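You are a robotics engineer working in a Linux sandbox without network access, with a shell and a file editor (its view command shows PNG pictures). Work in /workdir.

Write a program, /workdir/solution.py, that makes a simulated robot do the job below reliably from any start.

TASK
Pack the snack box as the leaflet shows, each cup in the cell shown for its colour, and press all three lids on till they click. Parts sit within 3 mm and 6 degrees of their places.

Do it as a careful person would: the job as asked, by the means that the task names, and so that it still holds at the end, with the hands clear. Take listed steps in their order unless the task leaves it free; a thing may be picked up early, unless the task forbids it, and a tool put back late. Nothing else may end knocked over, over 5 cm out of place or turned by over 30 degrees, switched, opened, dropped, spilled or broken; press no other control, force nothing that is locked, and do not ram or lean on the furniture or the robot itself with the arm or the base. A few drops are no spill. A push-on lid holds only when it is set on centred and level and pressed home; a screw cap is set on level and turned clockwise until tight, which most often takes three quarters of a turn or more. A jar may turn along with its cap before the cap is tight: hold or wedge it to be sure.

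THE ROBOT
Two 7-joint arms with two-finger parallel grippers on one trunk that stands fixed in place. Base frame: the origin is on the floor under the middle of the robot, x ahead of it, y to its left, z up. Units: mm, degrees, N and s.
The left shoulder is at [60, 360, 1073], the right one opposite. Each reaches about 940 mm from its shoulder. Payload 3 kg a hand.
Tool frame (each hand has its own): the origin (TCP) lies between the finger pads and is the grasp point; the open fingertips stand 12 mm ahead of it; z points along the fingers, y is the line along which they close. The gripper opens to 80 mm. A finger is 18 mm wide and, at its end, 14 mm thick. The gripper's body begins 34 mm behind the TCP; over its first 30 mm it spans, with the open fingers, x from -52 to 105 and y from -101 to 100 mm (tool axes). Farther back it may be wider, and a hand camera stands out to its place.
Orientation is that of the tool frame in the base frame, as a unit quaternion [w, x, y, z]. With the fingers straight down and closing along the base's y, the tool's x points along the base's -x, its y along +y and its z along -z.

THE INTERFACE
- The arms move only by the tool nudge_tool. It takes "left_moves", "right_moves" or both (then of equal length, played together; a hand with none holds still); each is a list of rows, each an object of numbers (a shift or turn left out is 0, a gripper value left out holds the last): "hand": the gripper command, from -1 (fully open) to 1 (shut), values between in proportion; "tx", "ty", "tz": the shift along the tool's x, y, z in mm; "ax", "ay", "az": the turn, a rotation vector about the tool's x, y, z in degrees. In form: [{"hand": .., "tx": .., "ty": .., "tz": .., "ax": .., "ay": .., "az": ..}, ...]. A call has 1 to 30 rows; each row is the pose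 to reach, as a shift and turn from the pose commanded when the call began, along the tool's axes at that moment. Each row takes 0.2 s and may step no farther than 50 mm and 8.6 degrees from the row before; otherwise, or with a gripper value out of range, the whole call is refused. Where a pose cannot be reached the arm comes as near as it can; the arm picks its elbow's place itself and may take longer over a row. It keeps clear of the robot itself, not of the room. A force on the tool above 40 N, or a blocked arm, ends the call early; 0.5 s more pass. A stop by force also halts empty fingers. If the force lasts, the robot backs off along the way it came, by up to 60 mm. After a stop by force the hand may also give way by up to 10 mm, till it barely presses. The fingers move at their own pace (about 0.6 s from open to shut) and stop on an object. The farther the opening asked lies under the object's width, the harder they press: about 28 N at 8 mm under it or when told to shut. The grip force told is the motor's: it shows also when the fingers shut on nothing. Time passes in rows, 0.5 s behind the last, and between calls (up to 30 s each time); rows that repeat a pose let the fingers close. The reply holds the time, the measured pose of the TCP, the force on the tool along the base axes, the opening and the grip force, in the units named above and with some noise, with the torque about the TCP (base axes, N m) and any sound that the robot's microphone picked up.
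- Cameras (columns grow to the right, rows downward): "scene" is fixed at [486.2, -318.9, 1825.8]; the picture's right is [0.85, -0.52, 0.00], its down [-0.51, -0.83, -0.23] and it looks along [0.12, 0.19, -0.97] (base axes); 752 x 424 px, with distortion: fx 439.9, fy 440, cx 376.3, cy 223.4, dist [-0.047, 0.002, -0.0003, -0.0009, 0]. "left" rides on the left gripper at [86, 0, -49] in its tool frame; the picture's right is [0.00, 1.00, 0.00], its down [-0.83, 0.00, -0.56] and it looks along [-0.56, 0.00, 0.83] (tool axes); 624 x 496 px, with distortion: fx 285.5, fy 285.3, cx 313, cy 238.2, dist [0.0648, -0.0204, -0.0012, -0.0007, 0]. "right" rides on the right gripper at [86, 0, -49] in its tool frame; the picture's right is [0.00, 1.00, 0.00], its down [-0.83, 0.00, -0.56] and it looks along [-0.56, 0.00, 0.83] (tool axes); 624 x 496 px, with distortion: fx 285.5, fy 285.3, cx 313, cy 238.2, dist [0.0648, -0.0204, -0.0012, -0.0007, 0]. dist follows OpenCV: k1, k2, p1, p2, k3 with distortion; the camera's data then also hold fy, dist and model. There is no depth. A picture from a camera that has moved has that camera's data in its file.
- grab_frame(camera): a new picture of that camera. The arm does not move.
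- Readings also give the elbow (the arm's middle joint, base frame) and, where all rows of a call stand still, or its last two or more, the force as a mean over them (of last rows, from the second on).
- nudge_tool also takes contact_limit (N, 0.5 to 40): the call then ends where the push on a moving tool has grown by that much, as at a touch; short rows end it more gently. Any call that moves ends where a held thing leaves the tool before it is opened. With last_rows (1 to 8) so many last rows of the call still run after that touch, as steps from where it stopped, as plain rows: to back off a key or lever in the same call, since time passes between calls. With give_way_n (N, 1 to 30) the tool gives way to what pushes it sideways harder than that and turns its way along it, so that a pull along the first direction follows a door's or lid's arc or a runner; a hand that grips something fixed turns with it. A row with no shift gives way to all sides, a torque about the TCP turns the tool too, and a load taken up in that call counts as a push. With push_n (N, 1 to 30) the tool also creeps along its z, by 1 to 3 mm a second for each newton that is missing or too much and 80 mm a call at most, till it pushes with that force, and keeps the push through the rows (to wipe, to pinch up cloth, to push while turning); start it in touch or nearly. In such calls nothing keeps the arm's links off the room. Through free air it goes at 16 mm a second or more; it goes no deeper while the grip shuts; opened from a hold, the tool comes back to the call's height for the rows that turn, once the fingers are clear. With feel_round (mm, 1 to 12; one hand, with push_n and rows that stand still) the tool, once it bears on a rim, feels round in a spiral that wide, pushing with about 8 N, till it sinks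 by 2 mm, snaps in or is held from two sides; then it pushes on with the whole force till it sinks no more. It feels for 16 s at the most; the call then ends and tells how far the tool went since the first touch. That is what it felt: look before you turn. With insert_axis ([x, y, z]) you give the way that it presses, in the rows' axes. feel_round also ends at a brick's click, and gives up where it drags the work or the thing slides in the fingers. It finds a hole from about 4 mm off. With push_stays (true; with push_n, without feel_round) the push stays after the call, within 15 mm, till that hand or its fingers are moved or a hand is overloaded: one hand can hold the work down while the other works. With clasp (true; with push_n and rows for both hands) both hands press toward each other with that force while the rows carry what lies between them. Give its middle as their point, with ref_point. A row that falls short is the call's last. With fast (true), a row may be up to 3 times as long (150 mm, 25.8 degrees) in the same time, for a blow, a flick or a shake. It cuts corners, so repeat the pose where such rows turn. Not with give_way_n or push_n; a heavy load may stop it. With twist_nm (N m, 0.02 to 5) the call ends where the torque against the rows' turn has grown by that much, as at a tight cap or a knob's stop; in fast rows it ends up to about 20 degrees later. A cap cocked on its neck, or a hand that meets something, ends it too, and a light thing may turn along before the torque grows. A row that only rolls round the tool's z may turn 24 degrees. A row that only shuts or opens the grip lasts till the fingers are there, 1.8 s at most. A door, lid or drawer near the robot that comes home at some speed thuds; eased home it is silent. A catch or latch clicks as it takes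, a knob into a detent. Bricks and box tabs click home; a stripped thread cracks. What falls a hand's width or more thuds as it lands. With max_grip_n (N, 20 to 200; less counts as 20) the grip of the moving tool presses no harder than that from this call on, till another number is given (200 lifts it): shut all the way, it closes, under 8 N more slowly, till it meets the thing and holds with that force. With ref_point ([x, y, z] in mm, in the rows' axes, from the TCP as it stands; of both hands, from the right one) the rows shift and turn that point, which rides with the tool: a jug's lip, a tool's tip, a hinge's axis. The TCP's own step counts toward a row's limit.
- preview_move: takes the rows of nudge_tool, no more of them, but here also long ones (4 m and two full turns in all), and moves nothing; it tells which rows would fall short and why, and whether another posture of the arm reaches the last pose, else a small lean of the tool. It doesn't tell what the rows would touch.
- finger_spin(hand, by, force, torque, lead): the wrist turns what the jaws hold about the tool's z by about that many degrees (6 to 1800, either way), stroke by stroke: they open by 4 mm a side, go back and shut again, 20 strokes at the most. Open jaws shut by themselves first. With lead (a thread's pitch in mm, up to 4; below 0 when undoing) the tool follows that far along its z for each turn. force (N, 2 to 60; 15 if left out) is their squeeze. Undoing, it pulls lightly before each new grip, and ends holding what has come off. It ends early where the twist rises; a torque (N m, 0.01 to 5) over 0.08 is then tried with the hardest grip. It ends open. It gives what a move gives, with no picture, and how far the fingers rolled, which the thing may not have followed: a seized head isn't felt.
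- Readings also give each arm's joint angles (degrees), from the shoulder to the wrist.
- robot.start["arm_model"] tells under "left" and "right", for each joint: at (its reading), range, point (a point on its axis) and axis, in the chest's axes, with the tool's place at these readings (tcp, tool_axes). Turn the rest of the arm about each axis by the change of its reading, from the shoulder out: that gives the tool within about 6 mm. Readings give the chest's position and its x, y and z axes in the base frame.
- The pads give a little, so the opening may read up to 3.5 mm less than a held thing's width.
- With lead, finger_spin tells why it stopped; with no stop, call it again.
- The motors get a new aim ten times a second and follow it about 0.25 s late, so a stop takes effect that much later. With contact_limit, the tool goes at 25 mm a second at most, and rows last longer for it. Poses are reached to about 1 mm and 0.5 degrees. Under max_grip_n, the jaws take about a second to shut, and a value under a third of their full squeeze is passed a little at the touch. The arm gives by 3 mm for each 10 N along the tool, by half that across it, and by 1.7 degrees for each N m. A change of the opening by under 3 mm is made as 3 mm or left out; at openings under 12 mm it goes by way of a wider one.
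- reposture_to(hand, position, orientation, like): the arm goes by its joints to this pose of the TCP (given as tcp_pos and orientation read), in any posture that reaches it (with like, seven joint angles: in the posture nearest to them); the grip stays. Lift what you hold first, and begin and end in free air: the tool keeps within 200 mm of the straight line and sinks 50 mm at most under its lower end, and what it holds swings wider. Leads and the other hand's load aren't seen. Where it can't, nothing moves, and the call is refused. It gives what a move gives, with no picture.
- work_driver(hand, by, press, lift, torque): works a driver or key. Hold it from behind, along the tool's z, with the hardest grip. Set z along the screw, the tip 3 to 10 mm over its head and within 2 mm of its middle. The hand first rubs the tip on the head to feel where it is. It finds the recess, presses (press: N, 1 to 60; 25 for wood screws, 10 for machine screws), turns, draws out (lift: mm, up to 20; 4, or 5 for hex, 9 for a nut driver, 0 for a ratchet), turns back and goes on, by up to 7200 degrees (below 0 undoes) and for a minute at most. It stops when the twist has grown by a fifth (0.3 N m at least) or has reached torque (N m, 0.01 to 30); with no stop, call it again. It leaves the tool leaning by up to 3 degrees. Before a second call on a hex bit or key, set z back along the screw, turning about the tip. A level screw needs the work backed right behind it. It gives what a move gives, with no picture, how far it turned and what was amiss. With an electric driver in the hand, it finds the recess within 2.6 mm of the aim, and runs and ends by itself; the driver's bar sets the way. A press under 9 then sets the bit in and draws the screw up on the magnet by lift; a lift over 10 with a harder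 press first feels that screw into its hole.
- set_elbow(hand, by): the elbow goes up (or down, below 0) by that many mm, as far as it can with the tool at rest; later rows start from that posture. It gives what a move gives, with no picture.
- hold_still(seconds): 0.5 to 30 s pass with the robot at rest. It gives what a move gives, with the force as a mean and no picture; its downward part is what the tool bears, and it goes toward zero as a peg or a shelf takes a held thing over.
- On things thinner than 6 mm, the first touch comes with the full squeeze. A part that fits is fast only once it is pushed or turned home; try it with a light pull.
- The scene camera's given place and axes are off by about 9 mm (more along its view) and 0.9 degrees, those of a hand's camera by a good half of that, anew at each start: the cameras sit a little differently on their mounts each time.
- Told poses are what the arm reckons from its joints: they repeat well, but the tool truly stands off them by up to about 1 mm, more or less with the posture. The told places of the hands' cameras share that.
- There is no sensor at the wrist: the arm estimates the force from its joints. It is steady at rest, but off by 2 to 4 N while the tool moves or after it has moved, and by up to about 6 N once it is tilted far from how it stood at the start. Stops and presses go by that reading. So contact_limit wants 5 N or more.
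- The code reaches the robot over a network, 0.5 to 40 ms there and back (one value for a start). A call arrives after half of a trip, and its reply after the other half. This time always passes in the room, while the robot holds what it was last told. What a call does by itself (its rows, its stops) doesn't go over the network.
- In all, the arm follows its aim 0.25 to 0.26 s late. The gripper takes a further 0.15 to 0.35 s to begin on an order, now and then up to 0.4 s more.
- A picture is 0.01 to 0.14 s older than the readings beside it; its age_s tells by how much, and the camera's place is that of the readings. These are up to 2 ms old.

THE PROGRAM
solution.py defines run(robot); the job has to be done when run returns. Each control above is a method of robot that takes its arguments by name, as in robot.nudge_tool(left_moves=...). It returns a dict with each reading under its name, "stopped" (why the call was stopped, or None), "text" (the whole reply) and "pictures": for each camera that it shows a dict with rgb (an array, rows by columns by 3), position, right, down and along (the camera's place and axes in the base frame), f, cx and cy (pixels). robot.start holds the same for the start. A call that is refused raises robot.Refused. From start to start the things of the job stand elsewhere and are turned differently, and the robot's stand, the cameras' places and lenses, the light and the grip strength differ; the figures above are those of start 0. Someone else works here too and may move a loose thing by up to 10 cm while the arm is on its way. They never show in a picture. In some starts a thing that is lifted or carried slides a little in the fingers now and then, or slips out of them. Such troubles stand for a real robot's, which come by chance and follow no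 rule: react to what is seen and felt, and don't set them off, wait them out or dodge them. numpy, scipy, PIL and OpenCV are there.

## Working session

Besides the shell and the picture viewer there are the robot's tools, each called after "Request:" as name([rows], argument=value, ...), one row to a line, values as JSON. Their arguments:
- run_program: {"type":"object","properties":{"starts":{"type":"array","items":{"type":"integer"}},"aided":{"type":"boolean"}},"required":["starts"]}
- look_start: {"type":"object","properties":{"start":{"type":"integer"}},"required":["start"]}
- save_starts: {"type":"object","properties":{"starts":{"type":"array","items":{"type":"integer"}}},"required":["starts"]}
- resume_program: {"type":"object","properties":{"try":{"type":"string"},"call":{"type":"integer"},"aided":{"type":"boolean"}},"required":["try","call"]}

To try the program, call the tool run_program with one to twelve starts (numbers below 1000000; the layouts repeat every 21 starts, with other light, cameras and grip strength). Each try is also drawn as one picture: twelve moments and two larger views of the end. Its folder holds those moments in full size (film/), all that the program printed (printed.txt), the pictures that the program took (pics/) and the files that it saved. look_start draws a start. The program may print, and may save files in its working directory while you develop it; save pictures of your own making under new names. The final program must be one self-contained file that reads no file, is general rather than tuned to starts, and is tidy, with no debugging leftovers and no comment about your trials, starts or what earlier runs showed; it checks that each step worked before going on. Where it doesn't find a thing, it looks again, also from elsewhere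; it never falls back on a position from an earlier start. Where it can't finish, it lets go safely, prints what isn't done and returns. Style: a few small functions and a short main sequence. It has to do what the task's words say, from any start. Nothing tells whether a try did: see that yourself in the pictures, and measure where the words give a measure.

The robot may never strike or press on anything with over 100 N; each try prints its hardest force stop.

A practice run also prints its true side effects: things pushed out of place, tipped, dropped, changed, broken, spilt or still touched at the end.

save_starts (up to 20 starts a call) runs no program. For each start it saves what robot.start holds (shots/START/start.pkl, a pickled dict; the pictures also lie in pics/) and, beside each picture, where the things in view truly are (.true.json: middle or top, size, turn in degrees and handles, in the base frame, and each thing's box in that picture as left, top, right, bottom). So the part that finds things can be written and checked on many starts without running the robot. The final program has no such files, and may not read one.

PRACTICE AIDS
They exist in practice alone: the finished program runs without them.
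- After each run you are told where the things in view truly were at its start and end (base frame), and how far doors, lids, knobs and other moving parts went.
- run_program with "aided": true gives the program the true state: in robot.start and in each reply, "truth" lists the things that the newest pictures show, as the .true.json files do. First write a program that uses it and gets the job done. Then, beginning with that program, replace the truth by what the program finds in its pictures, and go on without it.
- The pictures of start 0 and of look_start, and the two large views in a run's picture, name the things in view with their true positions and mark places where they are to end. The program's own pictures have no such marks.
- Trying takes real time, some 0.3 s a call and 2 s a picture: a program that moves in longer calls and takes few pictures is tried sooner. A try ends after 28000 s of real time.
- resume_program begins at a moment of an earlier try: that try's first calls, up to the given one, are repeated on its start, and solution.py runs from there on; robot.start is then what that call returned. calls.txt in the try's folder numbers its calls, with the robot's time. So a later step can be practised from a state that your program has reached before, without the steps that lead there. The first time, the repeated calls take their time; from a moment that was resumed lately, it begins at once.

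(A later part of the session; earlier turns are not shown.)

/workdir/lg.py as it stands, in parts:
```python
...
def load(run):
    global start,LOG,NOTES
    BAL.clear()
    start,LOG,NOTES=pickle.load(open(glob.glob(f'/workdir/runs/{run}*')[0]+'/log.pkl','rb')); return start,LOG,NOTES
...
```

```bash
cd /workdir; sed -n 325,400p runs/032_start91/calls.txt | tr '\n' ';'; echo; ls runs/032_start91/pics | grep png | tr '\n' ' '; echo; cat rp.py | head -60; ls; ls shots | wc -l
```

```text
325 530.0 s nudge_tool;326 533.3 s nudge_tool;327 535.5 s nudge_tool;328 536.8 s nudge_tool;329 540.1 s nudge_tool;330 541.0 s nudge_tool;331 541.0 s grab_frame;332 542.0 s nudge_tool;333 545.3 s nudge_tool;334 546.6 s nudge_tool;335 548.1 s nudge_tool;336 549.0 s nudge_tool;337 550.5 s nudge_tool;338 553.2 s nudge_tool;339 553.3 s grab_frame;340 557.0 s nudge_tool;341 557.0 s grab_frame;342 560.9 s nudge_tool;343 560.9 s grab_frame;344 562.2 s nudge_tool;345 563.1 s nudge_tool;346 566.5 s nudge_tool;347 568.0 s nudge_tool;348 569.2 s nudge_tool;349 574.0 s nudge_tool;350 574.9 s nudge_tool;351 574.9 s grab_frame;352 575.8 s nudge_tool;353 579.1 s nudge_tool;354 580.6 s nudge_tool;355 582.1 s nudge_tool;356 583.1 s nudge_tool;357 584.6 s nudge_tool;358 587.3 s nudge_tool;359 587.3 s grab_frame;360 591.9 s nudge_tool;361 591.9 s grab_frame;362 593.7 s nudge_tool;363 593.7 s grab_frame;364 595.1 s nudge_tool;365 596.0 s nudge_tool;366 599.6 s nudge_tool;367 600.9 s nudge_tool;368 602.4 s nudge_tool;369 603.3 s nudge_tool;370 606.6 s nudge_tool;371 606.6 s grab_frame;372 611.4 s nudge_tool;373 613.9 s nudge_tool;374 613.9 s grab_frame;375 616.3 s nudge_tool;376 616.3 s grab_frame;377 618.8 s nudge_tool;378 618.8 s grab_frame;379 623.7 s nudge_tool;380 623.7 s grab_frame;381 625.5 s nudge_tool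;382 625.5 s grab_frame;383 626.9 s nudge_tool;384 627.8 s nudge_tool;385 631.2 s nudge_tool;386 633.4 s nudge_tool;387 634.9 s nudge_tool;388 639.6 s nudge_tool;389 642.3 s nudge_tool;390 643.2 s nudge_tool;391 643.2 s grab_frame;392 644.2 s nudge_tool;393 646.3 s nudge_tool;394 647.8 s nudge_tool;395 649.3 s nudge_tool;396 651.4 s nudge_tool;397 653.3 s nudge_tool;398 657.2 s nudge_tool;399 658.9 s nudge_tool;400 660.6 s nudge_tool;
000_left.png 000_right.png 000_scene.png 004_left.png 007_left.png 010_left.png 012_left.png 014_left.png 018_right.png 021_right.png 023_right.png 025_right.png 029_left.png 045_left.png 048_left.png 051_left.png 053_left.png 055_left.png 058_left.png 060_left.png 062_left.png 065_left.png 068_left.png 072_right.png 076_right.png 078_right.png 081_right.png 083_right.png 085_right.png 088_right.png 090_right.png 094_right.png 097_right.png 100_right.png 110_right.png 124_right.png 126_right.png 129_right.png 138_right.png 151_right.png 155_left.png 157_left.png 160_left.png 169_right.png 178_left.png 180_left.png 185_left.png 194_right.png 202_left.png 205_left.png 209_left.png 219_right.png 228_left.png 231_right.png 233_right.png 236_right.png 245_right.png 261_right.png 264_right.png 266_right.png 274_right.png 283_right.png 285_right.png 297_right.png 299_right.png 301_right.png 310_right.png 318_right.png 321_right.png 323_right.png 331_right.png 340_right.png 342_right.png 344_right.png 352_right.png 361_right.png 363_right.png 365_right.png 374_right.png 382_right.png 384_right.png 386_right.png 395_right.png 403_right.png 405_right.png 407_right.png 416_right.png 419_right.png 421_right.png 423_right.png 425_right.png 427_right.png 437_right.png 453_right.png 456_right.png 458_right.png 467_right.png 483_right.png 487_left.png 489_left.png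 491_left.png 500_right.png 513_left.png 
# offline views from the pictures of a run without a log
from offl import *
import json,os
from PIL import Image
TOLD=pose((86,0,-49)); TOLD[:3,:3]=Rotation.from_matrix(np.array([[0,1,0],[-.83,0,-.56],[-.56,0,.83]]).T).as_matrix()
class Run:
    def __init__(s,run):
        s.d=glob.glob(f'/workdir/runs/{run}*')[0]+'/pics/'; s.arms={k:FA(None,TOLD.copy(),80,False) for k in('left','right')}
        s.names=sorted(os.path.basename(f)[:-4] for f in glob.glob(s.d+'*.png') if not os.path.basename(f).startswith('000'))
        for k in s.arms: s.view(next(n for n in s.names if k in n))
    def view(s,n,opening=80):
        n=next(m for m in s.names if m.startswith('%03d'%n)) if isinstance(n,int) else n
        p=json.load(open(s.d+n+'.json')); p['rgb']=np.array(Image.open(s.d+n+'.png').convert('RGB'))
        C=np.eye(4); C[:3]=np.transpose([p[k] for k in('right','down','along','position')]); C=pose(*screw(C).reshape(2,3))
        a=s.arms[n.split('_')[1]]; a.pose=C@inv(TOLD); a.opening=opening; return View(p,a)
    def calibrate(s,ns,box):
        views=[s.view(n) for n in ns]; a=views[0].arm
        box,a.mount=align(BOX,views,lambda x:(box@flat(*x[:2],0,x[2]),TOLD@pose(x[3:6],x[6:])),(15,15,3,6,6,12,1,1,1),(30,20,12,8,5,3,2,2))
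        a.calibrated=True; print('cal',desc(box),[round(float(support(v,BOX,box)),2) for v in views]); return box
ba.py
base.py
boxdim.py
chk.py
cl.py
colstat.py
dev.py
dims.py
drop.txt
ed.py
el.py
ev.py
ex1.py
ex2.py
fin.py
fk.py
full.py
hang.txt
hov.py
hov2.py
inh.py
lg.py
meas.py
mk.sh
mont.py
mv.py
off.txt
offl.py
pics
pq.sh
pr.sh
pt.sh
pu.sh
rel.py
rp.py
runs
shots
show.py
solution.py
solution_026.py
solution_028.py
solution_032.py
src
src_bak_018
src_bak_024
src_bak_028
src_bak_032
start0
t1.py
t10.py
t11.py
t12.py
t13.py
t14.py
t15.py
t16.py
t16b.py
t17.py
t18.py
t19.py
t2.py
t20.py
t21.py
t22.py
t23.py
t24.py
t25.py
t26.py
t27.py
t3.py
t30.py
t31.py
t32.py
t33.py
t34.py
t35.py
t36.py
t37.py
t38.py
t4.py
t5.py
t6.py
t7.py
t8.py
t9.py
tmp
tol.py
vis0.py
20
```

```bash
cd /workdir && python3 - <<'E'
from PIL import Image, ImageDraw
import glob
def sheet(items,out,cols=3):
    W,H=520,413
    im=Image.new('RGB',(W*cols,H*((len(items)+cols-1)//cols)))
    for i,(r,n) in enumerate(items):
        f=glob.glob(f'runs/{r}/pics/{n:03d}_*.png')[0]
        p=Image.open(f).convert('RGB').resize((W,H)); ImageDraw.Draw(p).text((4,4),f[5:],fill=(255,255,0))
        im.paste(p,(W*(i%cols),H*(i//cols)))
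    im.save(out)
sheet([('032_start91',n) for n in (403,405,407,416,419,425,427,437,453)],'tmp/s91.png')
E
ls runs/032_start89/pics | grep png | tr '\n' ' '; for n in 403 405 407 416 419 425 427; do python3 -c "
import json;d=json.load(open('runs/032_start91/pics/${n}_right.json'));print($n,{k:d[k] for k in d if k in('position','along','t','time')})"; done
```

```text
000_left.png 000_right.png 000_scene.png 004_left.png 007_left.png 010_left.png 012_left.png 014_left.png 018_right.png 021_right.png 023_right.png 025_right.png 028_right.png 043_right.png 048_left.png 052_left.png 054_left.png 057_left.png 059_left.png 061_left.png 064_left.png 066_left.png 070_left.png 074_right.png 078_right.png 080_right.png 083_right.png 085_right.png 087_right.png 090_right.png 092_right.png 094_right.png 097_right.png 101_right.png 111_right.png 125_right.png 127_right.png 130_right.png 139_right.png 152_right.png 156_left.png 158_left.png 162_left.png 171_right.png 180_left.png 182_left.png 185_left.png 195_right.png 204_left.png 206_left.png 210_left.png 220_right.png 228_left.png 232_right.png 234_right.png 238_right.png 247_right.png 260_right.png 262_right.png 264_right.png 272_right.png 281_right.png 283_right.png 285_right.png 294_right.png 302_right.png 305_right.png 307_right.png 315_right.png 324_right.png 326_right.png 328_right.png 337_right.png 345_right.png 347_right.png 359_right.png 361_right.png 363_right.png 371_right.png 380_right.png 382_right.png 384_right.png 393_right.png 401_right.png 403_right.png 405_right.png 415_right.png 428_right.png 431_right.png 434_right.png 443_right.png 456_right.png 459_left.png 461_left.png 463_left.png 472_right.png 486_left.png 403 {'position': [652.8, 6.1, 997.6], 'along': [-0.0058, 0.0024, -1.0]}
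405 {'position': [972.7, -342.1, 942.1], 'along': [-0.18, 0.028, -0.9832]}
407 {'position': [960.9, -330.6, 893.7], 'along': [-0.0651, 0.0007, -0.9979]}
416 {'position': [690.9, -50.2, 996.0], 'along': [-0.1549, 0.0953, -0.9833]}
419 {'position': [784.9, -155.5, 987.7], 'along': [0.4715, -0.5249, -0.7087]}
425 {'position': [973.1, -340.9, 943.3], 'along': [-0.1749, 0.021, -0.9844]}
427 {'position': [961.3, -331.1, 893.7], 'along': [-0.0646, -0.0024, -0.998]}
```

View /workdir/tmp/s91.png

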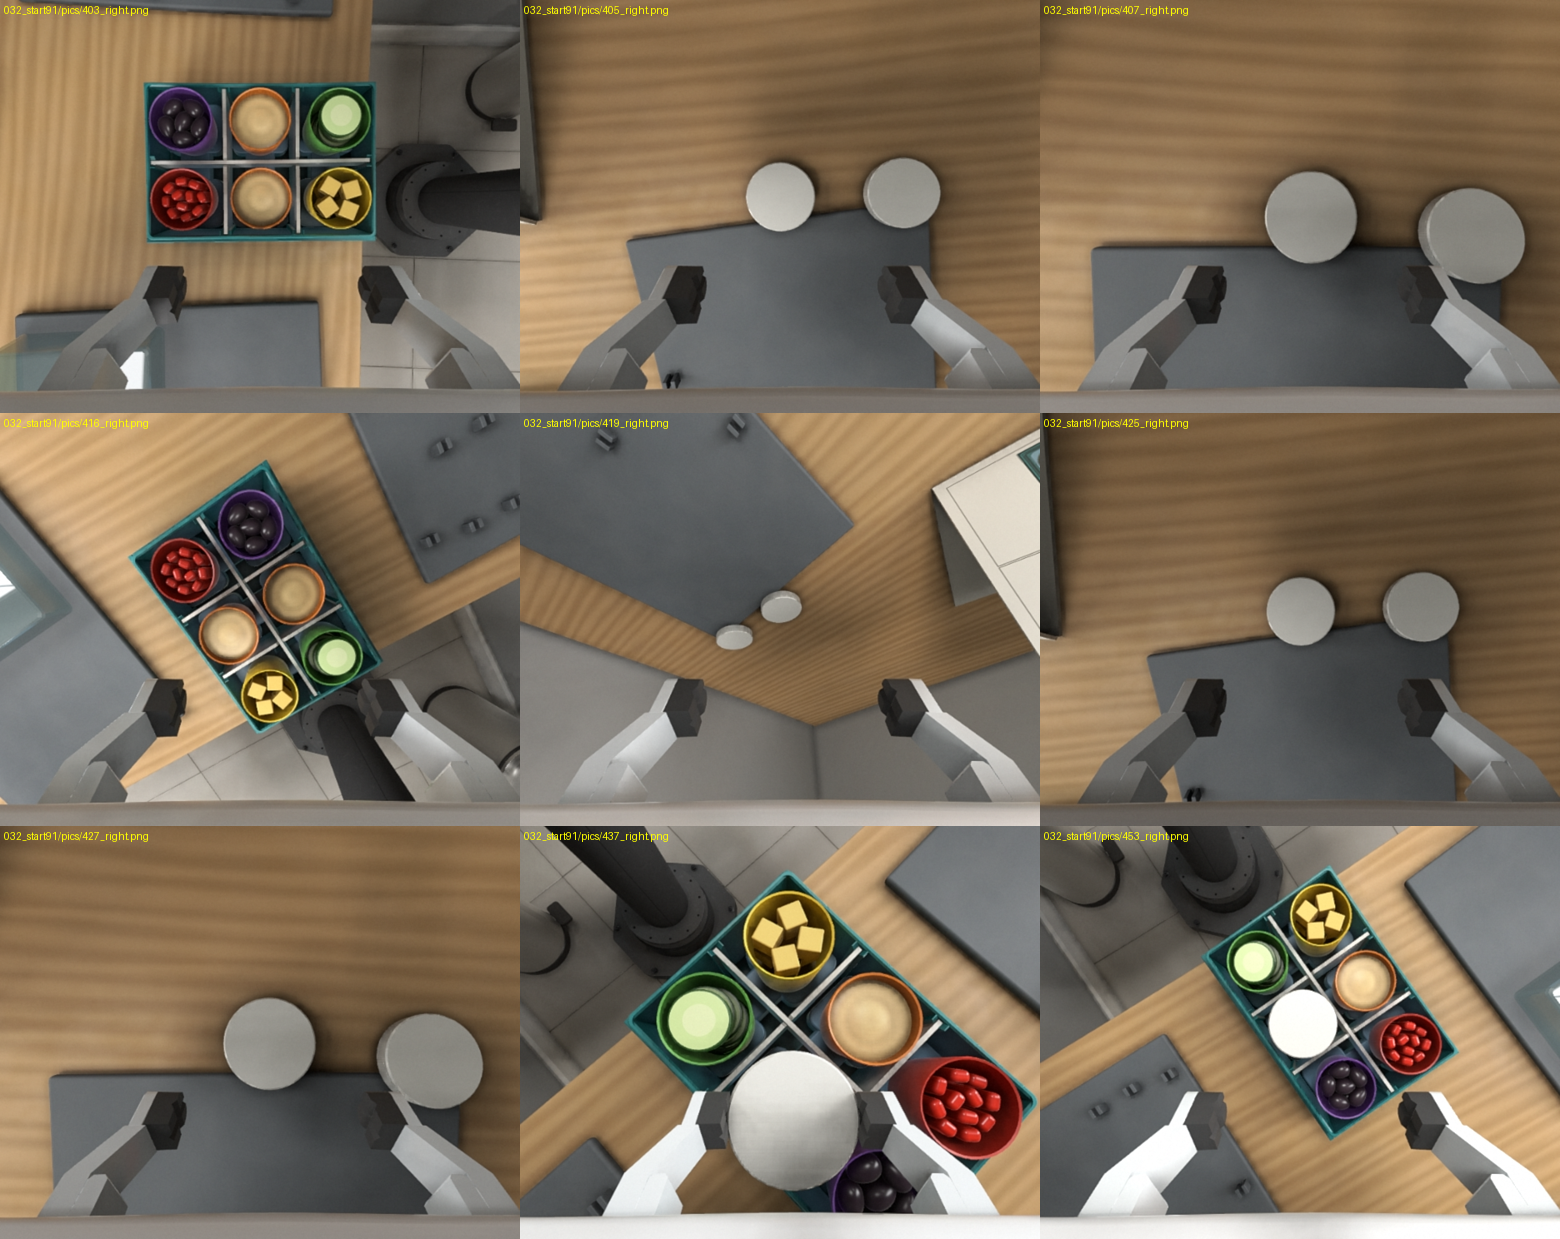

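```bash
cd /workdir && python3 - <<'E'
from PIL import Image, ImageDraw
import glob,json
def sheet(files,out,cols,W,H):
    im=Image.new('RGB',(W*cols,H*((len(files)+cols-1)//cols)))
    for i,f in enumerate(files):
        p=Image.open(f).convert('RGB').resize((W,H)); ImageDraw.Draw(p).text((4,4),f[5:],fill=(255,255,0))
        im.paste(p,(W*(i%cols),H*(i//cols)))
    im.save(out)
sheet([glob.glob(f'runs/032_start89/pics/{n:03d}_*.png')[0] for n in (228,260,456)],'tmp/s89.png',3,520,413)
E
```

```text
(no output)
```

View /workdir/tmp/s89.png

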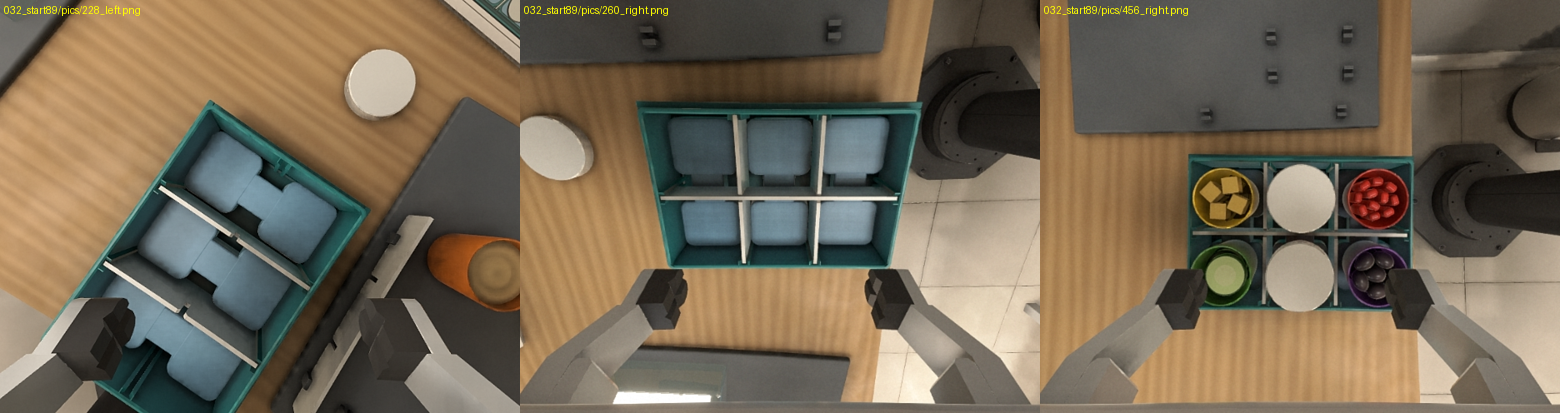

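Request:
run_program(starts=[96,97,98,99,100,101,102,103,104,105,106,107])

```text
start 96: the program ran to its end; ended at 837 s after 505 calls; force stops 0; side effects: none; picture: runs/033_start96/film.png
truly, at the start (base frame, mm): snack box middle [518.0, 10.0, 767.0], turned 111.0 degrees; cooling block middle [421.0, 396.0, 758.0], turned -90.0 degrees; cooling block middle [421.0, 308.0, 758.0], turned -90.0 degrees; cooling block middle [421.0, 220.0, 758.0], turned -90.0 degrees; short divider middle [410.0, -195.0, 772.0], turned 0.0 degrees; short divider middle [410.0, -235.0, 772.0], turned 0.0 degrees; long divider middle [450.0, -155.0, 762.0], turned 0.0 degrees; pepper cup middle [461.0, -399.0, 770.0], turned -55.0 degrees; cucumber cup middle [364.0, -288.0, 770.0], turned -85.0 degrees; cheese cup middle [528.0, -213.0, 770.0], turned -70.0 degrees; olive cup middle [357.0, -395.0, 770.0], turned -28.0 degrees; hummus pot middle [527.0, -307.0, 770.0], turned 167.0 degrees; hummus pot middle [540.0, -380.0, 770.0], turned -90.0 degrees; dip lid middle [663.0, -297.0, 754.0], turned -12.0 degrees; dip lid middle [646.0, -398.0, 753.0], turned -101.0 degrees; snack box lid middle [593.0, 307.0, 778.0], turned -90.0 degrees
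truly, at the end (base frame, mm): snack box middle [522.0, 12.0, 767.0], turned 112.0 degrees; cooling block middle [548.0, -49.0, 754.0], turned -68.0 degrees; cooling block middle [522.0, 13.0, 754.0], turned -67.0 degrees; cooling block middle [497.0, 73.0, 754.0], turned -68.0 degrees; short divider middle [535.0, -19.0, 768.0], turned 22.0 degrees; short divider middle [510.0, 42.0, 768.0], turned 22.0 degrees; long divider middle [522.0, 12.0, 778.0], turned 113.0 degrees; pepper cup middle [466.0, 61.0, 786.0], turned -30.0 degrees; cucumber cup middle [578.0, -37.0, 786.0], turned -68.0 degrees; cheese cup middle [516.0, -62.0, 786.0], turned -78.0 degrees; olive cup middle [528.0, 85.0, 786.0], turned 10.0 degrees; hummus pot middle [554.0, 25.0, 786.0], turned -166.0 degrees; hummus pot middle [491.0, -1.0, 786.0], turned -63.0 degrees; dip lid middle [554.0, 25.0, 805.0], turned 5.0 degrees; dip lid middle [491.0, -1.0, 806.0], turned -79.0 degrees; snack box lid middle [522.0, 12.0, 815.0], turned -67.0 degrees
long divider: it is no longer where it was
pepper cup: it slipped out of the right hand
hummus pot: it slipped out of the right hand
The box is packed and all three lids have clicked.

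start 97: the program ran to its end; ended at 789 s after 471 calls; force stops 0; side effects: none; picture: runs/033_start97/film.png
truly, at the start (base frame, mm): snack box middle [719.0, -66.0, 767.0], turned -12.0 degrees; cooling block middle [657.0, 335.0, 758.0], turned -89.0 degrees; cooling block middle [659.0, 247.0, 758.0], turned -89.0 degrees; cooling block middle [661.0, 159.0, 758.0], turned -89.0 degrees; short divider middle [643.0, -265.0, 772.0], turned 2.0 degrees; short divider middle [644.0, -305.0, 772.0], turned 2.0 degrees; long divider middle [681.0, -224.0, 762.0], turned 2.0 degrees; pepper cup middle [784.0, -280.0, 770.0], turned -73.0 degrees; cucumber cup middle [607.0, -368.0, 770.0], turned -88.0 degrees; cheese cup middle [706.0, -366.0, 770.0], turned -88.0 degrees; olive cup middle [610.0, -451.0, 770.0], turned -88.0 degrees; hummus pot middle [694.0, -449.0, 770.0], turned 104.0 degrees; hummus pot middle [778.0, -446.0, 770.0], turned -88.0 degrees; dip lid middle [901.0, -339.0, 754.0], turned -178.0 degrees; dip lid middle [853.0, -469.0, 754.0], turned 16.0 degrees; snack box lid middle [831.0, 251.0, 778.0], turned -89.0 degrees
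truly, at the end (base frame, mm): snack box middle [668.0, 0.0, 767.0], turned -13.0 degrees; cooling block middle [733.0, -15.0, 754.0], turned 167.0 degrees; cooling block middle [667.0, 0.0, 754.0], turned 167.0 degrees; cooling block middle [603.0, 15.0, 754.0], turned 167.0 degrees; short divider middle [700.0, -8.0, 768.0], turned 77.0 degrees; short divider middle [635.0, 7.0, 768.0], turned 77.0 degrees; long divider middle [668.0, 0.0, 778.0], turned -13.0 degrees; pepper cup middle [596.0, -18.0, 786.0], turned -91.0 degrees; cucumber cup middle [739.0, 17.0, 786.0], turned -96.0 degrees; cheese cup middle [724.0, -47.0, 786.0], turned -96.0 degrees; olive cup middle [610.0, 47.0, 786.0], turned -96.0 degrees; hummus pot middle [659.0, -33.0, 786.0], turned -97.0 degrees; dip lid middle [675.0, 32.0, 805.0], turned 144.0 degrees; dip lid middle [659.0, -33.0, 805.0], turned -71.0 degrees; snack box lid middle [668.0, 0.0, 815.0], turned -13.0 degrees; snack box cup board middle [735.0, -342.0, 749.0], turned -88.0 degrees
The box is packed and all three lids have clicked.

start 98: the program ran to its end; ended at 833 s after 502 calls; force stops 0; side effects: none; picture: runs/033_start98/film.png
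truly, at the start (base frame, mm): snack box middle [672.0, 53.0, 767.0], turned -72.0 degrees; cooling block middle [624.0, 447.0, 758.0], turned -96.0 degrees; cooling block middle [612.0, 370.0, 758.0], turned -99.0 degrees; cooling block middle [599.0, 283.0, 758.0], turned -99.0 degrees; short divider middle [612.0, -151.0, 772.0], turned -2.0 degrees; short divider middle [611.0, -191.0, 772.0], turned -2.0 degrees; long divider middle [654.0, -113.0, 762.0], turned -2.0 degrees; pepper cup middle [741.0, -177.0, 770.0], turned 38.0 degrees; cucumber cup middle [571.0, -252.0, 770.0], turned -92.0 degrees; cheese cup middle [655.0, -255.0, 770.0], turned -92.0 degrees; olive cup middle [582.0, -354.0, 770.0], turned -108.0 degrees; hummus pot middle [739.0, -258.0, 770.0], turned -92.0 degrees; hummus pot middle [689.0, -338.0, 770.0], turned 180.0 degrees; dip lid middle [826.0, -260.0, 754.0], turned -92.0 degrees; dip lid middle [836.0, -347.0, 754.0], turned -118.0 degrees; snack box lid middle [782.0, 345.0, 778.0], turned -99.0 degrees
truly, at the end (base frame, mm): snack box middle [674.0, 54.0, 767.0], turned -72.0 degrees; cooling block middle [695.0, -9.0, 754.0], turned -72.0 degrees; cooling block middle [673.0, 54.0, 754.0], turned -72.0 degrees; cooling block middle [653.0, 117.0, 754.0], turned -72.0 degrees; short divider middle [684.0, 22.0, 768.0], turned 18.0 degrees; short divider middle [664.0, 85.0, 768.0], turned 18.0 degrees; long divider middle [674.0, 54.0, 778.0], turned 108.0 degrees; pepper cup middle [623.0, 105.0, 786.0], turned 41.0 degrees; cucumber cup middle [726.0, 2.0, 786.0], turned -89.0 degrees; cheese cup middle [663.0, -19.0, 786.0], turned -80.0 degrees; olive cup middle [686.0, 126.0, 786.0], turned -5.0 degrees;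 hummus pot middle [707.0, 64.0, 786.0], turned -78.0 degrees; hummus pot middle [644.0, 43.0, 786.0], turned -168.0 degrees; dip lid middle [707.0, 64.0, 806.0], turned -79.0 degrees; dip lid middle [644.0, 43.0, 805.0], turned -105.0 degrees; snack box lid middle [675.0, 53.0, 815.0], turned -72.0 degrees
cooling block: it is no longer where it was
The box is packed and all three lids have clicked.

start 99: the program ran to its end; ended at 788 s after 478 calls; force stops 0; side effects: none; picture: runs/033_start99/film.png
truly, at the start (base frame, mm): snack box middle [681.0, 78.0, 767.0], turned -153.0 degrees; cooling block middle [535.0, 450.0, 758.0], turned 50.0 degrees; cooling block middle [563.0, 344.0, 758.0], turned -86.0 degrees; cooling block middle [569.0, 256.0, 758.0], turned -86.0 degrees; short divider middle [560.0, -145.0, 772.0], turned 0.0 degrees; short divider middle [560.0, -185.0, 772.0], turned 0.0 degrees; long divider middle [600.0, -105.0, 762.0], turned 0.0 degrees; pepper cup middle [606.0, -330.0, 770.0], turned -90.0 degrees; cucumber cup middle [689.0, -162.0, 770.0], turned 27.0 degrees; cheese cup middle [606.0, -247.0, 770.0], turned -90.0 degrees; olive cup middle [522.0, -330.0, 770.0], turned -90.0 degrees; hummus pot middle [496.0, -239.0, 770.0], turned -81.0 degrees; hummus pot middle [681.0, -319.0, 770.0], turned 88.0 degrees; dip lid middle [796.0, -224.0, 754.0], turned -124.0 degrees; dip lid middle [771.0, -344.0, 754.0], turned -117.0 degrees; snack box lid middle [734.0, 356.0, 778.0], turned -86.0 degrees
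truly, at the end (base frame, mm): snack box middle [627.0, 54.0, 767.0], turned -153.0 degrees; cooling block middle [569.0, 24.0, 754.0], turned 27.0 degrees; cooling block middle [628.0, 55.0, 754.0], turned -153.0 degrees; cooling block middle [686.0, 85.0, 754.0], turned -153.0 degrees; short divider middle [598.0, 38.0, 768.0], turned 117.0 degrees; short divider middle [657.0, 69.0, 768.0], turned 117.0 degrees; long divider middle [627.0, 54.0, 778.0], turned 27.0 degrees; pepper cup middle [670.0, 113.0, 786.0], turned -67.0 degrees; cucumber cup middle [584.0, -6.0, 786.0], turned 40.0 degrees; cheese cup middle [553.0, 54.0, 786.0], turned -31.0 degrees; olive cup middle [701.0, 54.0, 786.0], turned -48.0 degrees; hummus pot middle [642.0, 25.0, 786.0], turned -29.0 degrees; hummus pot middle [612.0, 83.0, 786.0], turned 112.0 degrees; dip lid middle [642.0, 25.0, 805.0], turned -112.0 degrees; dip lid middle [612.0, 83.0, 805.0], turned -94.0 degrees; snack box lid middle [627.0, 54.0, 815.0], turned 27.0 degrees
cheese cup: it is no longer where it was
The box is packed and all three lids have clicked.

start 100: the program ran to its end; ended at 818 s after 484 calls; force stops 0; side effects: none; picture: runs/033_start100/film.png
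truly, at the start (base frame, mm): snack box middle [636.0, 23.0, 767.0], turned 168.0 degrees; cooling block middle [573.0, 424.0, 758.0], turned 154.0 degrees; cooling block middle [565.0, 313.0, 758.0], turned -93.0 degrees; cooling block middle [516.0, 205.0, 758.0], turned -126.0 degrees; short divider middle [536.0, -211.0, 772.0], turned 3.0 degrees; short divider middle [538.0, -251.0, 772.0], turned 3.0 degrees; long divider middle [575.0, -170.0, 762.0], turned 3.0 degrees; pepper cup middle [591.0, -394.0, 770.0], turned -87.0 degrees; cucumber cup middle [503.0, -315.0, 770.0], turned -87.0 degrees; cheese cup middle [652.0, -311.0, 770.0], turned -1.0 degrees; olive cup middle [507.0, -398.0, 770.0], turned -87.0 degrees; hummus pot middle [664.0, -231.0, 770.0], turned 14.0 degrees; hummus pot middle [675.0, -390.0, 770.0], turned -87.0 degrees; dip lid middle [758.0, -303.0, 754.0], turned -87.0 degrees; dip lid middle [762.0, -386.0, 754.0], turned -87.0 degrees; snack box lid middle [737.0, 306.0, 778.0], turned -93.0 degrees
truly, at the end (base frame, mm): snack box middle [636.0, 24.0, 767.0], turned 167.0 degrees; cooling block middle [701.0, 9.0, 754.0], turned -13.0 degrees; cooling block middle [636.0, 24.0, 754.0], turned 167.0 degrees; cooling block middle [571.0, 39.0, 754.0], turned 167.0 degrees; short divider middle [669.0, 16.0, 768.0], turned 77.0 degrees; short divider middle [604.0, 31.0, 768.0], turned 77.0 degrees; long divider middle [636.0, 24.0, 778.0], turned -13.0 degrees; pepper cup middle [563.0, 6.0, 786.0], turned -106.0 degrees; cucumber cup middle [709.0, 41.0, 786.0], turned -90.0 degrees; cheese cup middle [693.0, -23.0, 786.0], turned -19.0 degrees; olive cup middle [579.0, 71.0, 786.0], turned -115.0 degrees; hummus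 pot middle [629.0, -8.0, 786.0], turned -91.0 degrees; dip lid middle [643.0, 56.0, 806.0], turned -105.0 degrees; dip lid middle [629.0, -8.0, 806.0], turned -95.0 degrees; snack box lid middle [636.0, 24.0, 814.0], turned -12.0 degrees; snack box cup board middle [630.0, -287.0, 749.0], turned -87.0 degrees
cucumber cup: it slipped out of the right hand
hummus pot: it slipped out of the right hand
The box is packed and all three lids have clicked.

start 101: the program ran to its end; ended at 878 s after 527 calls; force stops 0; side effects: none; picture: runs/033_start101/film.png
truly, at the start (base frame, mm): snack box middle [771.0, 31.0, 767.0], turned 26.0 degrees; cooling block middle [619.0, 398.0, 758.0], turned -90.0 degrees; cooling block middle [618.0, 310.0, 758.0], turned -90.0 degrees; cooling block middle [544.0, 180.0, 757.0], turned 18.0 degrees; short divider middle [594.0, -212.0, 772.0], turned 3.0 degrees; short divider middle [596.0, -252.0, 772.0], turned 3.0 degrees; long divider middle [631.0, -169.0, 762.0], turned 3.0 degrees; pepper cup middle [676.0, -396.0, 770.0], turned -3.0 degrees; cucumber cup middle [562.0, -316.0, 770.0], turned -87.0 degrees; cheese cup middle [646.0, -311.0, 770.0], turned -87.0 degrees; olive cup middle [551.0, -396.0, 770.0], turned 17.0 degrees; hummus pot middle [729.0, -306.0, 770.0], turned -87.0 degrees; hummus pot middle [721.0, -226.0, 770.0], turned -99.0 degrees; dip lid middle [847.0, -292.0, 754.0], turned -34.0 degrees; dip lid middle [778.0, -400.0, 754.0], turned -26.0 degrees; snack box lid middle [790.0, 309.0, 778.0], turned -90.0 degrees
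truly, at the end (base frame, mm): snack box middle [660.0, 12.0, 767.0], turned 27.0 degrees; cooling block middle [601.0, -18.0, 754.0], turned -153.0 degrees; cooling block middle [660.0, 13.0, 754.0], turned -153.0 degrees; cooling block middle [718.0, 42.0, 754.0], turned 27.0 degrees; short divider middle [630.0, -3.0, 768.0], turned 117.0 degrees; short divider middle [689.0, 27.0, 768.0], turned 117.0 degrees; long divider middle [660.0, 12.0, 778.0], turned 27.0 degrees; pepper cup middle [704.0, 72.0, 786.0], turned -22.0 degrees; cucumber cup middle [616.0, -48.0, 786.0], turned -98.0 degrees; cheese cup middle [587.0, 12.0, 786.0], turned -64.0 degrees; olive cup middle [734.0, 12.0, 786.0], turned 39.0 degrees; hummus pot middle [644.0, 41.0, 786.0], turned -64.0 degrees; hummus pot middle [675.0, -17.0, 786.0], turned -87.0 degrees; dip lid middle [675.0, -17.0, 805.0], turned -12.0 degrees; dip lid middle [644.0, 41.0, 805.0], turned 5.0 degrees; snack box lid middle [660.0, 12.0, 815.0], turned 27.0 degrees
cooling block: it slipped out of the left hand
cucumber cup: it slipped out of the right hand
The box is packed and all three lids have clicked.

start 102: the program ran to its end; ended at 718 s after 444 calls; force stops 0; side effects: none; picture: runs/033_start102/film.png
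truly, at the start (base frame, mm): snack box middle [480.0, 4.0, 767.0], turned -143.0 degrees; cooling block middle [413.0, 393.0, 758.0], turned -26.0 degrees; cooling block middle [418.0, 280.0, 758.0], turned -82.0 degrees; cooling block middle [430.0, 193.0, 758.0], turned -82.0 degrees; short divider middle [415.0, -201.0, 772.0], turned 2.0 degrees; short divider middle [416.0, -241.0, 772.0], turned 2.0 degrees; long divider middle [454.0, -160.0, 762.0], turned 2.0 degrees; pepper cup middle [466.0, -384.0, 770.0], turned -88.0 degrees; cucumber cup middle [380.0, -304.0, 770.0], turned -88.0 degrees; cheese cup middle [569.0, -206.0, 770.0], turned -65.0 degrees; olive cup middle [357.0, -396.0, 770.0], turned -97.0 degrees; hummus pot middle [469.0, -310.0, 770.0], turned -152.0 degrees; hummus pot middle [550.0, -382.0, 770.0], turned -88.0 degrees; dip lid middle [662.0, -270.0, 754.0], turned -109.0 degrees; dip lid middle [662.0, -404.0, 752.0], turned -174.0 degrees; snack box lid middle [588.0, 305.0, 778.0], turned -82.0 degrees
truly, at the end (base frame, mm): snack box middle [482.0, 2.0, 767.0], turned -143.0 degrees; cooling block middle [428.0, -37.0, 754.0], turned -143.0 degrees; cooling block middle [482.0, 4.0, 754.0], turned -142.0 degrees; cooling block middle [534.0, 43.0, 754.0], turned -142.0 degrees; short divider middle [456.0, -18.0, 768.0], turned 127.0 degrees; short divider middle [508.0, 22.0, 768.0], turned 128.0 degrees; long divider middle [482.0, 3.0, 778.0], turned 38.0 degrees; pepper cup middle [514.0, 69.0, 786.0], turned -45.0 degrees; cucumber cup middle [449.0, -65.0, 786.0], turned -136.0 degrees; cheese cup middle [409.0, -10.0, 786.0], turned -52.0 degrees; olive cup middle [555.0, 17.0, 786.0], turned -95.0 degrees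; hummus pot middle [502.0, -24.0, 786.0], turned 140.0 degrees; hummus pot middle [461.0, 28.0, 786.0], turned -56.0 degrees; dip lid middle [502.0, -24.0, 806.0], turned -167.0 degrees; dip lid middle [461.0, 30.0, 810.0], turned -23.0 degrees; snack box lid middle [588.0, 305.0, 778.0], turned -82.0 degrees
dip lid: it is no longer where it was
dip lid: it did not click
Stopped: the dip lid is not to be seen. Not done: dip lid, box lid

start 103: the program ran to its end; ended at 807 s after 364 calls; force stops 0; side effects: none; picture: runs/033_start103/film.png
truly, at the start (base frame, mm): snack box middle [811.0, 60.0, 767.0], turned -97.0 degrees; cooling block middle [667.0, 430.0, 758.0], turned -92.0 degrees; cooling block middle [664.0, 342.0, 758.0], turned -92.0 degrees; cooling block middle [640.0, 240.0, 758.0], turned -77.0 degrees; short divider middle [660.0, -145.0, 772.0], turned 0.0 degrees; short divider middle [660.0, -185.0, 772.0], turned 0.0 degrees; long divider middle [700.0, -105.0, 762.0], turned 0.0 degrees; pepper cup middle [706.0, -330.0, 770.0], turned -90.0 degrees; cucumber cup middle [622.0, -247.0, 770.0], turned -90.0 degrees; cheese cup middle [706.0, -247.0, 770.0], turned -90.0 degrees; olive cup middle [570.0, -346.0, 767.0], turned 19.0 degrees; hummus pot middle [790.0, -247.0, 770.0], turned -90.0 degrees; hummus pot middle [790.0, -330.0, 770.0], turned -90.0 degrees; dip lid middle [918.0, -245.0, 753.0], turned 66.0 degrees; dip lid middle [899.0, -335.0, 754.0], turned 70.0 degrees; snack box lid middle [836.0, 336.0, 778.0], turned -92.0 degrees
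truly, at the end (base frame, mm): snack box middle [606.0, 26.0, 767.0], turned -94.0 degrees; cooling block middle [667.0, 430.0, 758.0], turned -92.0 degrees; cooling block middle [664.0, 342.0, 758.0], turned -92.0 degrees; cooling block middle [640.0, 240.0, 758.0], turned -77.0 degrees; short divider middle [604.0, -7.0, 768.0], turned -4.0 degrees; short divider middle [604.0, 60.0, 792.0], turned -7.0 degrees; long divider middle [700.0, -105.0, 762.0], turned 0.0 degrees; pepper cup middle [706.0, -330.0, 770.0], turned -90.0 degrees; cucumber cup middle [622.0, -247.0, 770.0], turned -90.0 degrees; cheese cup middle [706.0, -247.0, 770.0], turned -90.0 degrees; olive cup middle [570.0, -346.0, 767.0], turned 19.0 degrees; hummus pot middle [790.0, -247.0, 770.0], turned -90.0 degrees; hummus pot middle [790.0, -330.0, 770.0], turned -90.0 degrees; dip lid middle [918.0, -245.0, 753.0], turned 66.0 degrees; dip lid middle [899.0, -335.0, 754.0], turned 70.0 degrees; snack box lid middle [836.0, 336.0, 778.0], turned -92.0 degrees
short divider: it slipped out of the right hand
short divider: it is no longer where it was
short divider: it slipped out of the right hand
short divider: it had to be drawn clear first
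short divider: it had to be drawn clear first
short divider: it had to be drawn clear first
short divider: it is no longer where it was
short divider: it is no longer where it was
short divider: it may lie on a part of its own colour
Stopped: the hands cannot get at the short divider. Not done: short divider, cooling block, cooling block, cooling block, long divider, olive cup, cheese cup, cucumber cup, pepper cup, hummus pot, hummus pot, dip lid, dip lid, box lid

start 104: the program ran to its end; ended at 730 s after 443 calls; force stops 0; side effects: none; picture: runs/033_start104/film.png
truly, at the start (base frame, mm): snack box middle [683.0, 13.0, 767.0], turned 108.0 degrees; cooling block middle [468.0, 404.0, 758.0], turned -66.0 degrees; cooling block middle [503.0, 305.0, 758.0], turned -90.0 degrees; cooling block middle [491.0, 171.0, 757.0], turned -20.0 degrees; short divider middle [510.0, -195.0, 772.0], turned 0.0 degrees; short divider middle [510.0, -235.0, 772.0], turned 0.0 degrees; long divider middle [550.0, -155.0, 762.0], turned 0.0 degrees; pepper cup middle [556.0, -380.0, 770.0], turned -90.0 degrees; cucumber cup middle [472.0, -297.0, 770.0], turned -90.0 degrees; cheese cup middle [556.0, -297.0, 770.0], turned -90.0 degrees; olive cup middle [449.0, -381.0, 770.0], turned -69.0 degrees; hummus pot middle [640.0, -297.0, 770.0], turned -90.0 degrees; hummus pot middle [659.0, -229.0, 770.0], turned -3.0 degrees; dip lid middle [761.0, -275.0, 754.0], turned 117.0 degrees; dip lid middle [728.0, -380.0, 754.0], turned -90.0 degrees; snack box lid middle [675.0, 305.0, 778.0], turned -90.0 degrees
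truly, at the end (base frame, mm): snack box middle [686.0, 15.0, 767.0], turned 108.0 degrees; cooling block middle [706.0, -48.0, 754.0], turned -72.0 degrees; cooling block middle [685.0, 15.0, 754.0], turned -72.0 degrees; cooling block middle [666.0, 78.0, 754.0], turned 107.0 degrees; short divider middle [696.0, -16.0, 768.0], turned 17.0 degrees; short divider middle [676.0, 47.0, 768.0], turned 18.0 degrees; long divider middle [685.0, 15.0, 778.0], turned 108.0 degrees; pepper cup middle [634.0, 68.0, 786.0], turned -76.0 degrees; cucumber cup middle [738.0, -36.0, 786.0], turned -87.0 degrees; cheese cup middle [673.0, -58.0, 786.0], turned -87.0 degrees; olive cup middle [698.0, 89.0, 786.0], turned -126.0 degrees; hummus pot middle [654.0, 6.0, 786.0], turned -77.0 degrees; hummus pot middle [717.0, 25.0, 786.0], turned 0.0 degrees; dip lid middle [717.0, 25.0, 805.0], turned 129.0 degrees; dip lid middle [654.0, 6.0, 806.0], turned -67.0 degrees; snack box lid middle [686.0, 15.0, 815.0], turned -72.0 degrees
The box is packed and all three lids have clicked.

start 105: the program ran to its end; ended at 884 s after 521 calls; force stops 0; side effects: none; picture: runs/033_start105/film.png
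truly, at the start (base frame, mm): snack box middle [687.0, -24.0, 767.0], turned 174.0 degrees; cooling block middle [591.0, 369.0, 758.0], turned -136.0 degrees; cooling block middle [619.0, 245.0, 758.0], turned -99.0 degrees; cooling block middle [606.0, 158.0, 758.0], turned -99.0 degrees; short divider middle [630.0, -246.0, 772.0], turned -1.0 degrees; short divider middle [630.0, -286.0, 772.0], turned -1.0 degrees; long divider middle [671.0, -206.0, 762.0], turned -1.0 degrees; pepper cup middle [685.0, -453.0, 770.0], turned 17.0 degrees; cucumber cup middle [544.0, -344.0, 768.0], turned -172.0 degrees; cheese cup middle [675.0, -348.0, 770.0], turned -91.0 degrees; olive cup middle [590.0, -430.0, 770.0], turned -91.0 degrees; hummus pot middle [768.0, -333.0, 770.0], turned -94.0 degrees; hummus pot middle [758.0, -432.0, 770.0], turned -91.0 degrees; dip lid middle [847.0, -350.0, 754.0], turned -91.0 degrees; dip lid middle [846.0, -433.0, 754.0], turned -91.0 degrees; snack box lid middle [789.0, 218.0, 778.0], turned -99.0 degrees
truly, at the end (base frame, mm): snack box middle [655.0, -7.0, 767.0], turned 174.0 degrees; cooling block middle [721.0, -14.0, 754.0], turned 174.0 degrees; cooling block middle [589.0, 2.0, 754.0], turned 173.0 degrees; short divider middle [688.0, -10.0, 768.0], turned 84.0 degrees; short divider middle [622.0, -3.0, 768.0], turned 84.0 degrees; long divider middle [655.0, -6.0, 778.0], turned -6.0 degrees; pepper cup middle [586.0, -32.0, 786.0], turned 16.0 degrees; cucumber cup middle [725.0, 19.0, 786.0], turned 139.0 degrees; cheese cup middle [717.0, -47.0, 786.0], turned -104.0 degrees; olive cup middle [593.0, 33.0, 786.0], turned -86.0 degrees; hummus pot middle [658.0, 25.0, 786.0], turned -105.0 degrees;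 hummus pot middle [652.0, -39.0, 786.0], turned -92.0 degrees; dip lid middle [658.0, 25.0, 805.0], turned -109.0 degrees; dip lid middle [652.0, -39.0, 805.0], turned -91.0 degrees; snack box lid middle [655.0, -7.0, 815.0], turned -6.0 degrees; snack box cup board middle [719.0, -327.0, 749.0], turned -91.0 degrees
cooling block: it slipped out of the left hand
cucumber cup: it is no longer where it was
The box is packed and all three lids have clicked.

start 106: the program ran to its end; ended at 717 s after 432 calls; force stops 0; side effects: none; picture: runs/033_start106/film.png
truly, at the start (base frame, mm): snack box middle [661.0, 1.0, 767.0], turned 8.0 degrees; cooling block middle [565.0, 359.0, 758.0], turned -75.0 degrees; cooling block middle [564.0, 247.0, 758.0], turned -90.0 degrees; cooling block middle [564.0, 159.0, 758.0], turned -90.0 degrees; short divider middle [560.0, -245.0, 772.0], turned 0.0 degrees; short divider middle [560.0, -285.0, 772.0], turned 0.0 degrees; long divider middle [600.0, -205.0, 762.0], turned 0.0 degrees; pepper cup middle [613.0, -451.0, 770.0], turned -40.0 degrees; cucumber cup middle [522.0, -347.0, 770.0], turned -90.0 degrees; cheese cup middle [606.0, -347.0, 770.0], turned -90.0 degrees; olive cup middle [508.0, -437.0, 770.0], turned -25.0 degrees; hummus pot middle [678.0, -330.0, 770.0], turned -6.0 degrees; hummus pot middle [690.0, -430.0, 770.0], turned -90.0 degrees; dip lid middle [865.0, -340.0, 746.0], turned -58.0 degrees; dip lid middle [778.0, -430.0, 754.0], turned -90.0 degrees; snack box lid middle [736.0, 248.0, 778.0], turned -90.0 degrees
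truly, at the end (base frame, mm): snack box middle [662.0, 3.0, 767.0], turned 8.0 degrees; cooling block middle [597.0, -6.0, 754.0], turned -173.0 degrees; cooling block middle [664.0, 4.0, 754.0], turned -172.0 degrees; cooling block middle [726.0, 11.0, 754.0], turned -173.0 degrees; short divider middle [630.0, -1.0, 768.0], turned 98.0 degrees; short divider middle [695.0, 7.0, 768.0], turned 98.0 degrees; long divider middle [663.0, 3.0, 778.0], turned 8.0 degrees; pepper cup middle [724.0, 44.0, 786.0], turned -27.0 degrees; cucumber cup middle [600.0, -39.0, 786.0], turned -67.0 degrees; cheese cup middle [591.0, 26.0, 786.0], turned -87.0 degrees; olive cup middle [733.0, -21.0, 786.0], turned 27.0 degrees; hummus pot middle [666.0, -31.0, 786.0], turned -3.0 degrees; hummus pot middle [658.0, 35.0, 786.0], turned -77.0 degrees; dip lid middle [658.0, 35.0, 805.0], turned -166.0 degrees; dip lid middle [666.0, -31.0, 805.0], turned -77.0 degrees; snack box lid middle [662.0, 3.0, 815.0], turned 8.0 degrees
The box is packed and all three lids have clicked.

start 107: the program ran to its end; ended at 787 s after 479 calls; force stops 0; side effects: none; picture: runs/033_start107/film.png
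truly, at the start (base frame, mm): snack box middle [662.0, 85.0, 767.0], turned -101.0 degrees; cooling block middle [562.0, 458.0, 758.0], turned -59.0 degrees; cooling block middle [568.0, 352.0, 758.0], turned -90.0 degrees; cooling block middle [569.0, 264.0, 758.0], turned -90.0 degrees; short divider middle [560.0, -145.0, 772.0], turned 0.0 degrees; short divider middle [560.0, -185.0, 772.0], turned 0.0 degrees; long divider middle [600.0, -105.0, 762.0], turned 0.0 degrees; pepper cup middle [606.0, -330.0, 770.0], turned -90.0 degrees; cucumber cup middle [705.0, -149.0, 770.0], turned -2.0 degrees; cheese cup middle [606.0, -247.0, 770.0], turned -90.0 degrees; olive cup middle [467.0, -257.0, 766.0], turned -121.0 degrees; hummus pot middle [674.0, -223.0, 770.0], turned 91.0 degrees; hummus pot middle [690.0, -330.0, 770.0], turned -90.0 degrees; dip lid middle [889.0, -263.0, 746.0], turned 10.0 degrees; dip lid middle [826.0, -350.0, 751.0], turned 99.0 degrees; snack box lid middle [750.0, 355.0, 778.0], turned 84.0 degrees
truly, at the end (base frame, mm): snack box middle [624.0, 58.0, 767.0], turned -101.0 degrees; cooling block middle [611.0, -8.0, 754.0], turned -101.0 degrees; cooling block middle [624.0, 57.0, 754.0], turned -101.0 degrees; cooling block middle [636.0, 123.0, 754.0], turned -101.0 degrees; short divider middle [618.0, 25.0, 768.0], turned -11.0 degrees; short divider middle [631.0, 90.0, 768.0], turned -11.0 degrees; long divider middle [624.0, 58.0, 778.0], turned 79.0 degrees; pepper cup middle [605.0, 129.0, 786.0], turned -106.0 degrees; cucumber cup middle [644.0, -14.0, 786.0], turned -29.0 degrees; cheese cup middle [578.0, 0.0, 786.0], turned -100.0 degrees; olive cup middle [669.0, 116.0, 786.0], turned 2.0 degrees;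 hummus pot middle [657.0, 51.0, 786.0], turned 65.0 degrees; hummus pot middle [591.0, 64.0, 786.0], turned -106.0 degrees; dip lid middle [657.0, 51.0, 806.0], turned -126.0 degrees; dip lid middle [591.0, 64.0, 805.0], turned -37.0 degrees; snack box lid middle [624.0, 58.0, 815.0], turned 79.0 degrees
cheese cup: it slipped out of the right hand
The box is packed and all three lids have clicked.
```

```bash
cd /workdir && cat > sheet.py <<'E'
# python3 sheet.py run out cols n n n ...
import sys,glob
from PIL import Image, ImageDraw
r,out,cols,*ns=sys.argv[1:]; cols=int(cols); W=1560//cols; H=W*496//624
im=Image.new('RGB',(W*cols,H*((len(ns)+cols-1)//cols)))
for i,n in enumerate(ns):
    f=glob.glob(f'runs/{r}*/pics/{int(n):03d}_*.png')[0]
    p=Image.open(f).convert('RGB').resize((W,H)); ImageDraw.Draw(p).text((4,4),f.split('/')[-1],fill=(255,255,0))
    im.paste(p,(W*(i%cols),H*(i//cols)))
im.save(f'tmp/{out}.png')
E
ls runs/033_start102/pics | grep png | tail -32 | tr '\n' ' '; echo; tail -75 runs/033_start102/calls.txt | sed 's/nudge_tool/n/;s/grab_frame/G/' | tr '\n' ';'; echo; echo; ls runs/033_start103/pics | grep png | tail -n +30 | tr '\n' ' '
```

```text
348_right.png 350_right.png 362_right.png 364_right.png 366_right.png 375_right.png 383_right.png 385_right.png 388_right.png 397_right.png 410_right.png 412_right.png 416_right.png 419_right.png 421_right.png 423_right.png 425_right.png 427_right.png 432_right.png 442_right.png 462_left.png 465_left.png 467_left.png 469_left.png 471_left.png 474_left.png 476_left.png 478_left.png 483_right.png 485_right.png 487_right.png 489_right.png 
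370 600.6 s n;371 601.7 s set_elbow;372 601.8 s G;373 602.8 s n;374 606.5 s n;375 606.5 s G;376 610.1 s n;377 610.1 s G;378 612.3 s n;379 612.3 s G;380 614.7 s n;381 614.7 s G;382 620.2 s n;383 620.2 s G;384 622.3 s n;385 623.2 s n;386 624.0 s set_elbow;387 624.1 s G;388 625.7 s n;389 626.6 s n;390 629.9 s n;391 631.5 s n;392 633.0 s n;393 637.7 s n;394 641.0 s n;395 642.0 s n;396 643.0 s set_elbow;397 643.1 s G;398 644.0 s n;399 645.9 s n;400 647.5 s n;401 649.0 s n;402 651.1 s n;403 652.5 s n;404 655.3 s n;405 657.0 s n;406 658.7 s n;407 660.5 s n;408 662.2 s n;409 663.9 s n;410 665.6 s n;411 666.8 s n;412 668.1 s n;413 669.6 s n;414 672.6 s n;415 676.8 s n;416 676.8 s G;417 681.5 s n;418 682.7 s n;419 682.7 s G;420 684.9 s n;421 684.9 s G;422 687.2 s n;423 687.3 s G;424 691.0 s n;425 691.1 s G;426 692.8 s n;427 692.8 s G;428 694.6 s n;429 694.6 s G;430 696.3 s n;431 696.3 s G;432 700.7 s n;433 701.7 s n;434 703.6 s n;435 706.9 s n;436 707.0 s G;437 708.7 s n;438 708.7 s G;439 710.5 s n;440 710.5 s G;441 712.0 s n;442 712.1 s G;443 714.3 s n;444 717.8 s n;

088_right.png 090_right.png 094_right.png 097_right.png 100_right.png 110_right.png 124_right.png 126_right.png 129_right.png 142_right.png 144_right.png 147_right.png 149_right.png 152_right.png 155_right.png 157_right.png 160_right.png 162_right.png 165_right.png 168_right.png 170_right.png 173_right.png 177_right.png 187_right.png 195_left.png 198_left.png 200_left.png 202_left.png 205_left.png 221_left.png 223_left.png 225_left.png 228_left.png 230_left.png 247_left.png 249_left.png 251_left.png 253_left.png 256_left.png 273_left.png 275_left.png 277_left.png 279_left.png 281_left.png 283_left.png 286_left.png 288_left.png 294_right.png 296_right.png 298_right.png 300_right.png 304_left.png 307_left.png 309_left.png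 311_left.png 313_left.png 315_left.png 317_left.png 319_left.png 322_left.png 324_left.png 326_left.png 328_left.png 332_right.png 334_right.png 336_right.png 338_right.png 342_left.png 345_left.png 347_left.png 350_left.png 352_left.png 354_left.png 356_left.png 359_left.png 361_left.png 363_left.png 366_right.png 368_right.png 370_right.png 373_right.png 376_left.png 380_left.png 383_left.png 385_left.png 387_left.png 389_left.png 391_left.png 393_left.png 398_right.png 400_right.png 402_right.png 404_right.png 406_right.png 408_right.png 410_right.png 
```

```bash
cd /workdir && python3 sheet.py 033_start102 s102 4 410 412 416 425 427 432 442 462 465 467 469 483; python3 sheet.py 033_start103 s103 4 129 142 144 152 157 177 187 195 205 221 230 247 256 273 283 288 
```

```text
(no output)
```

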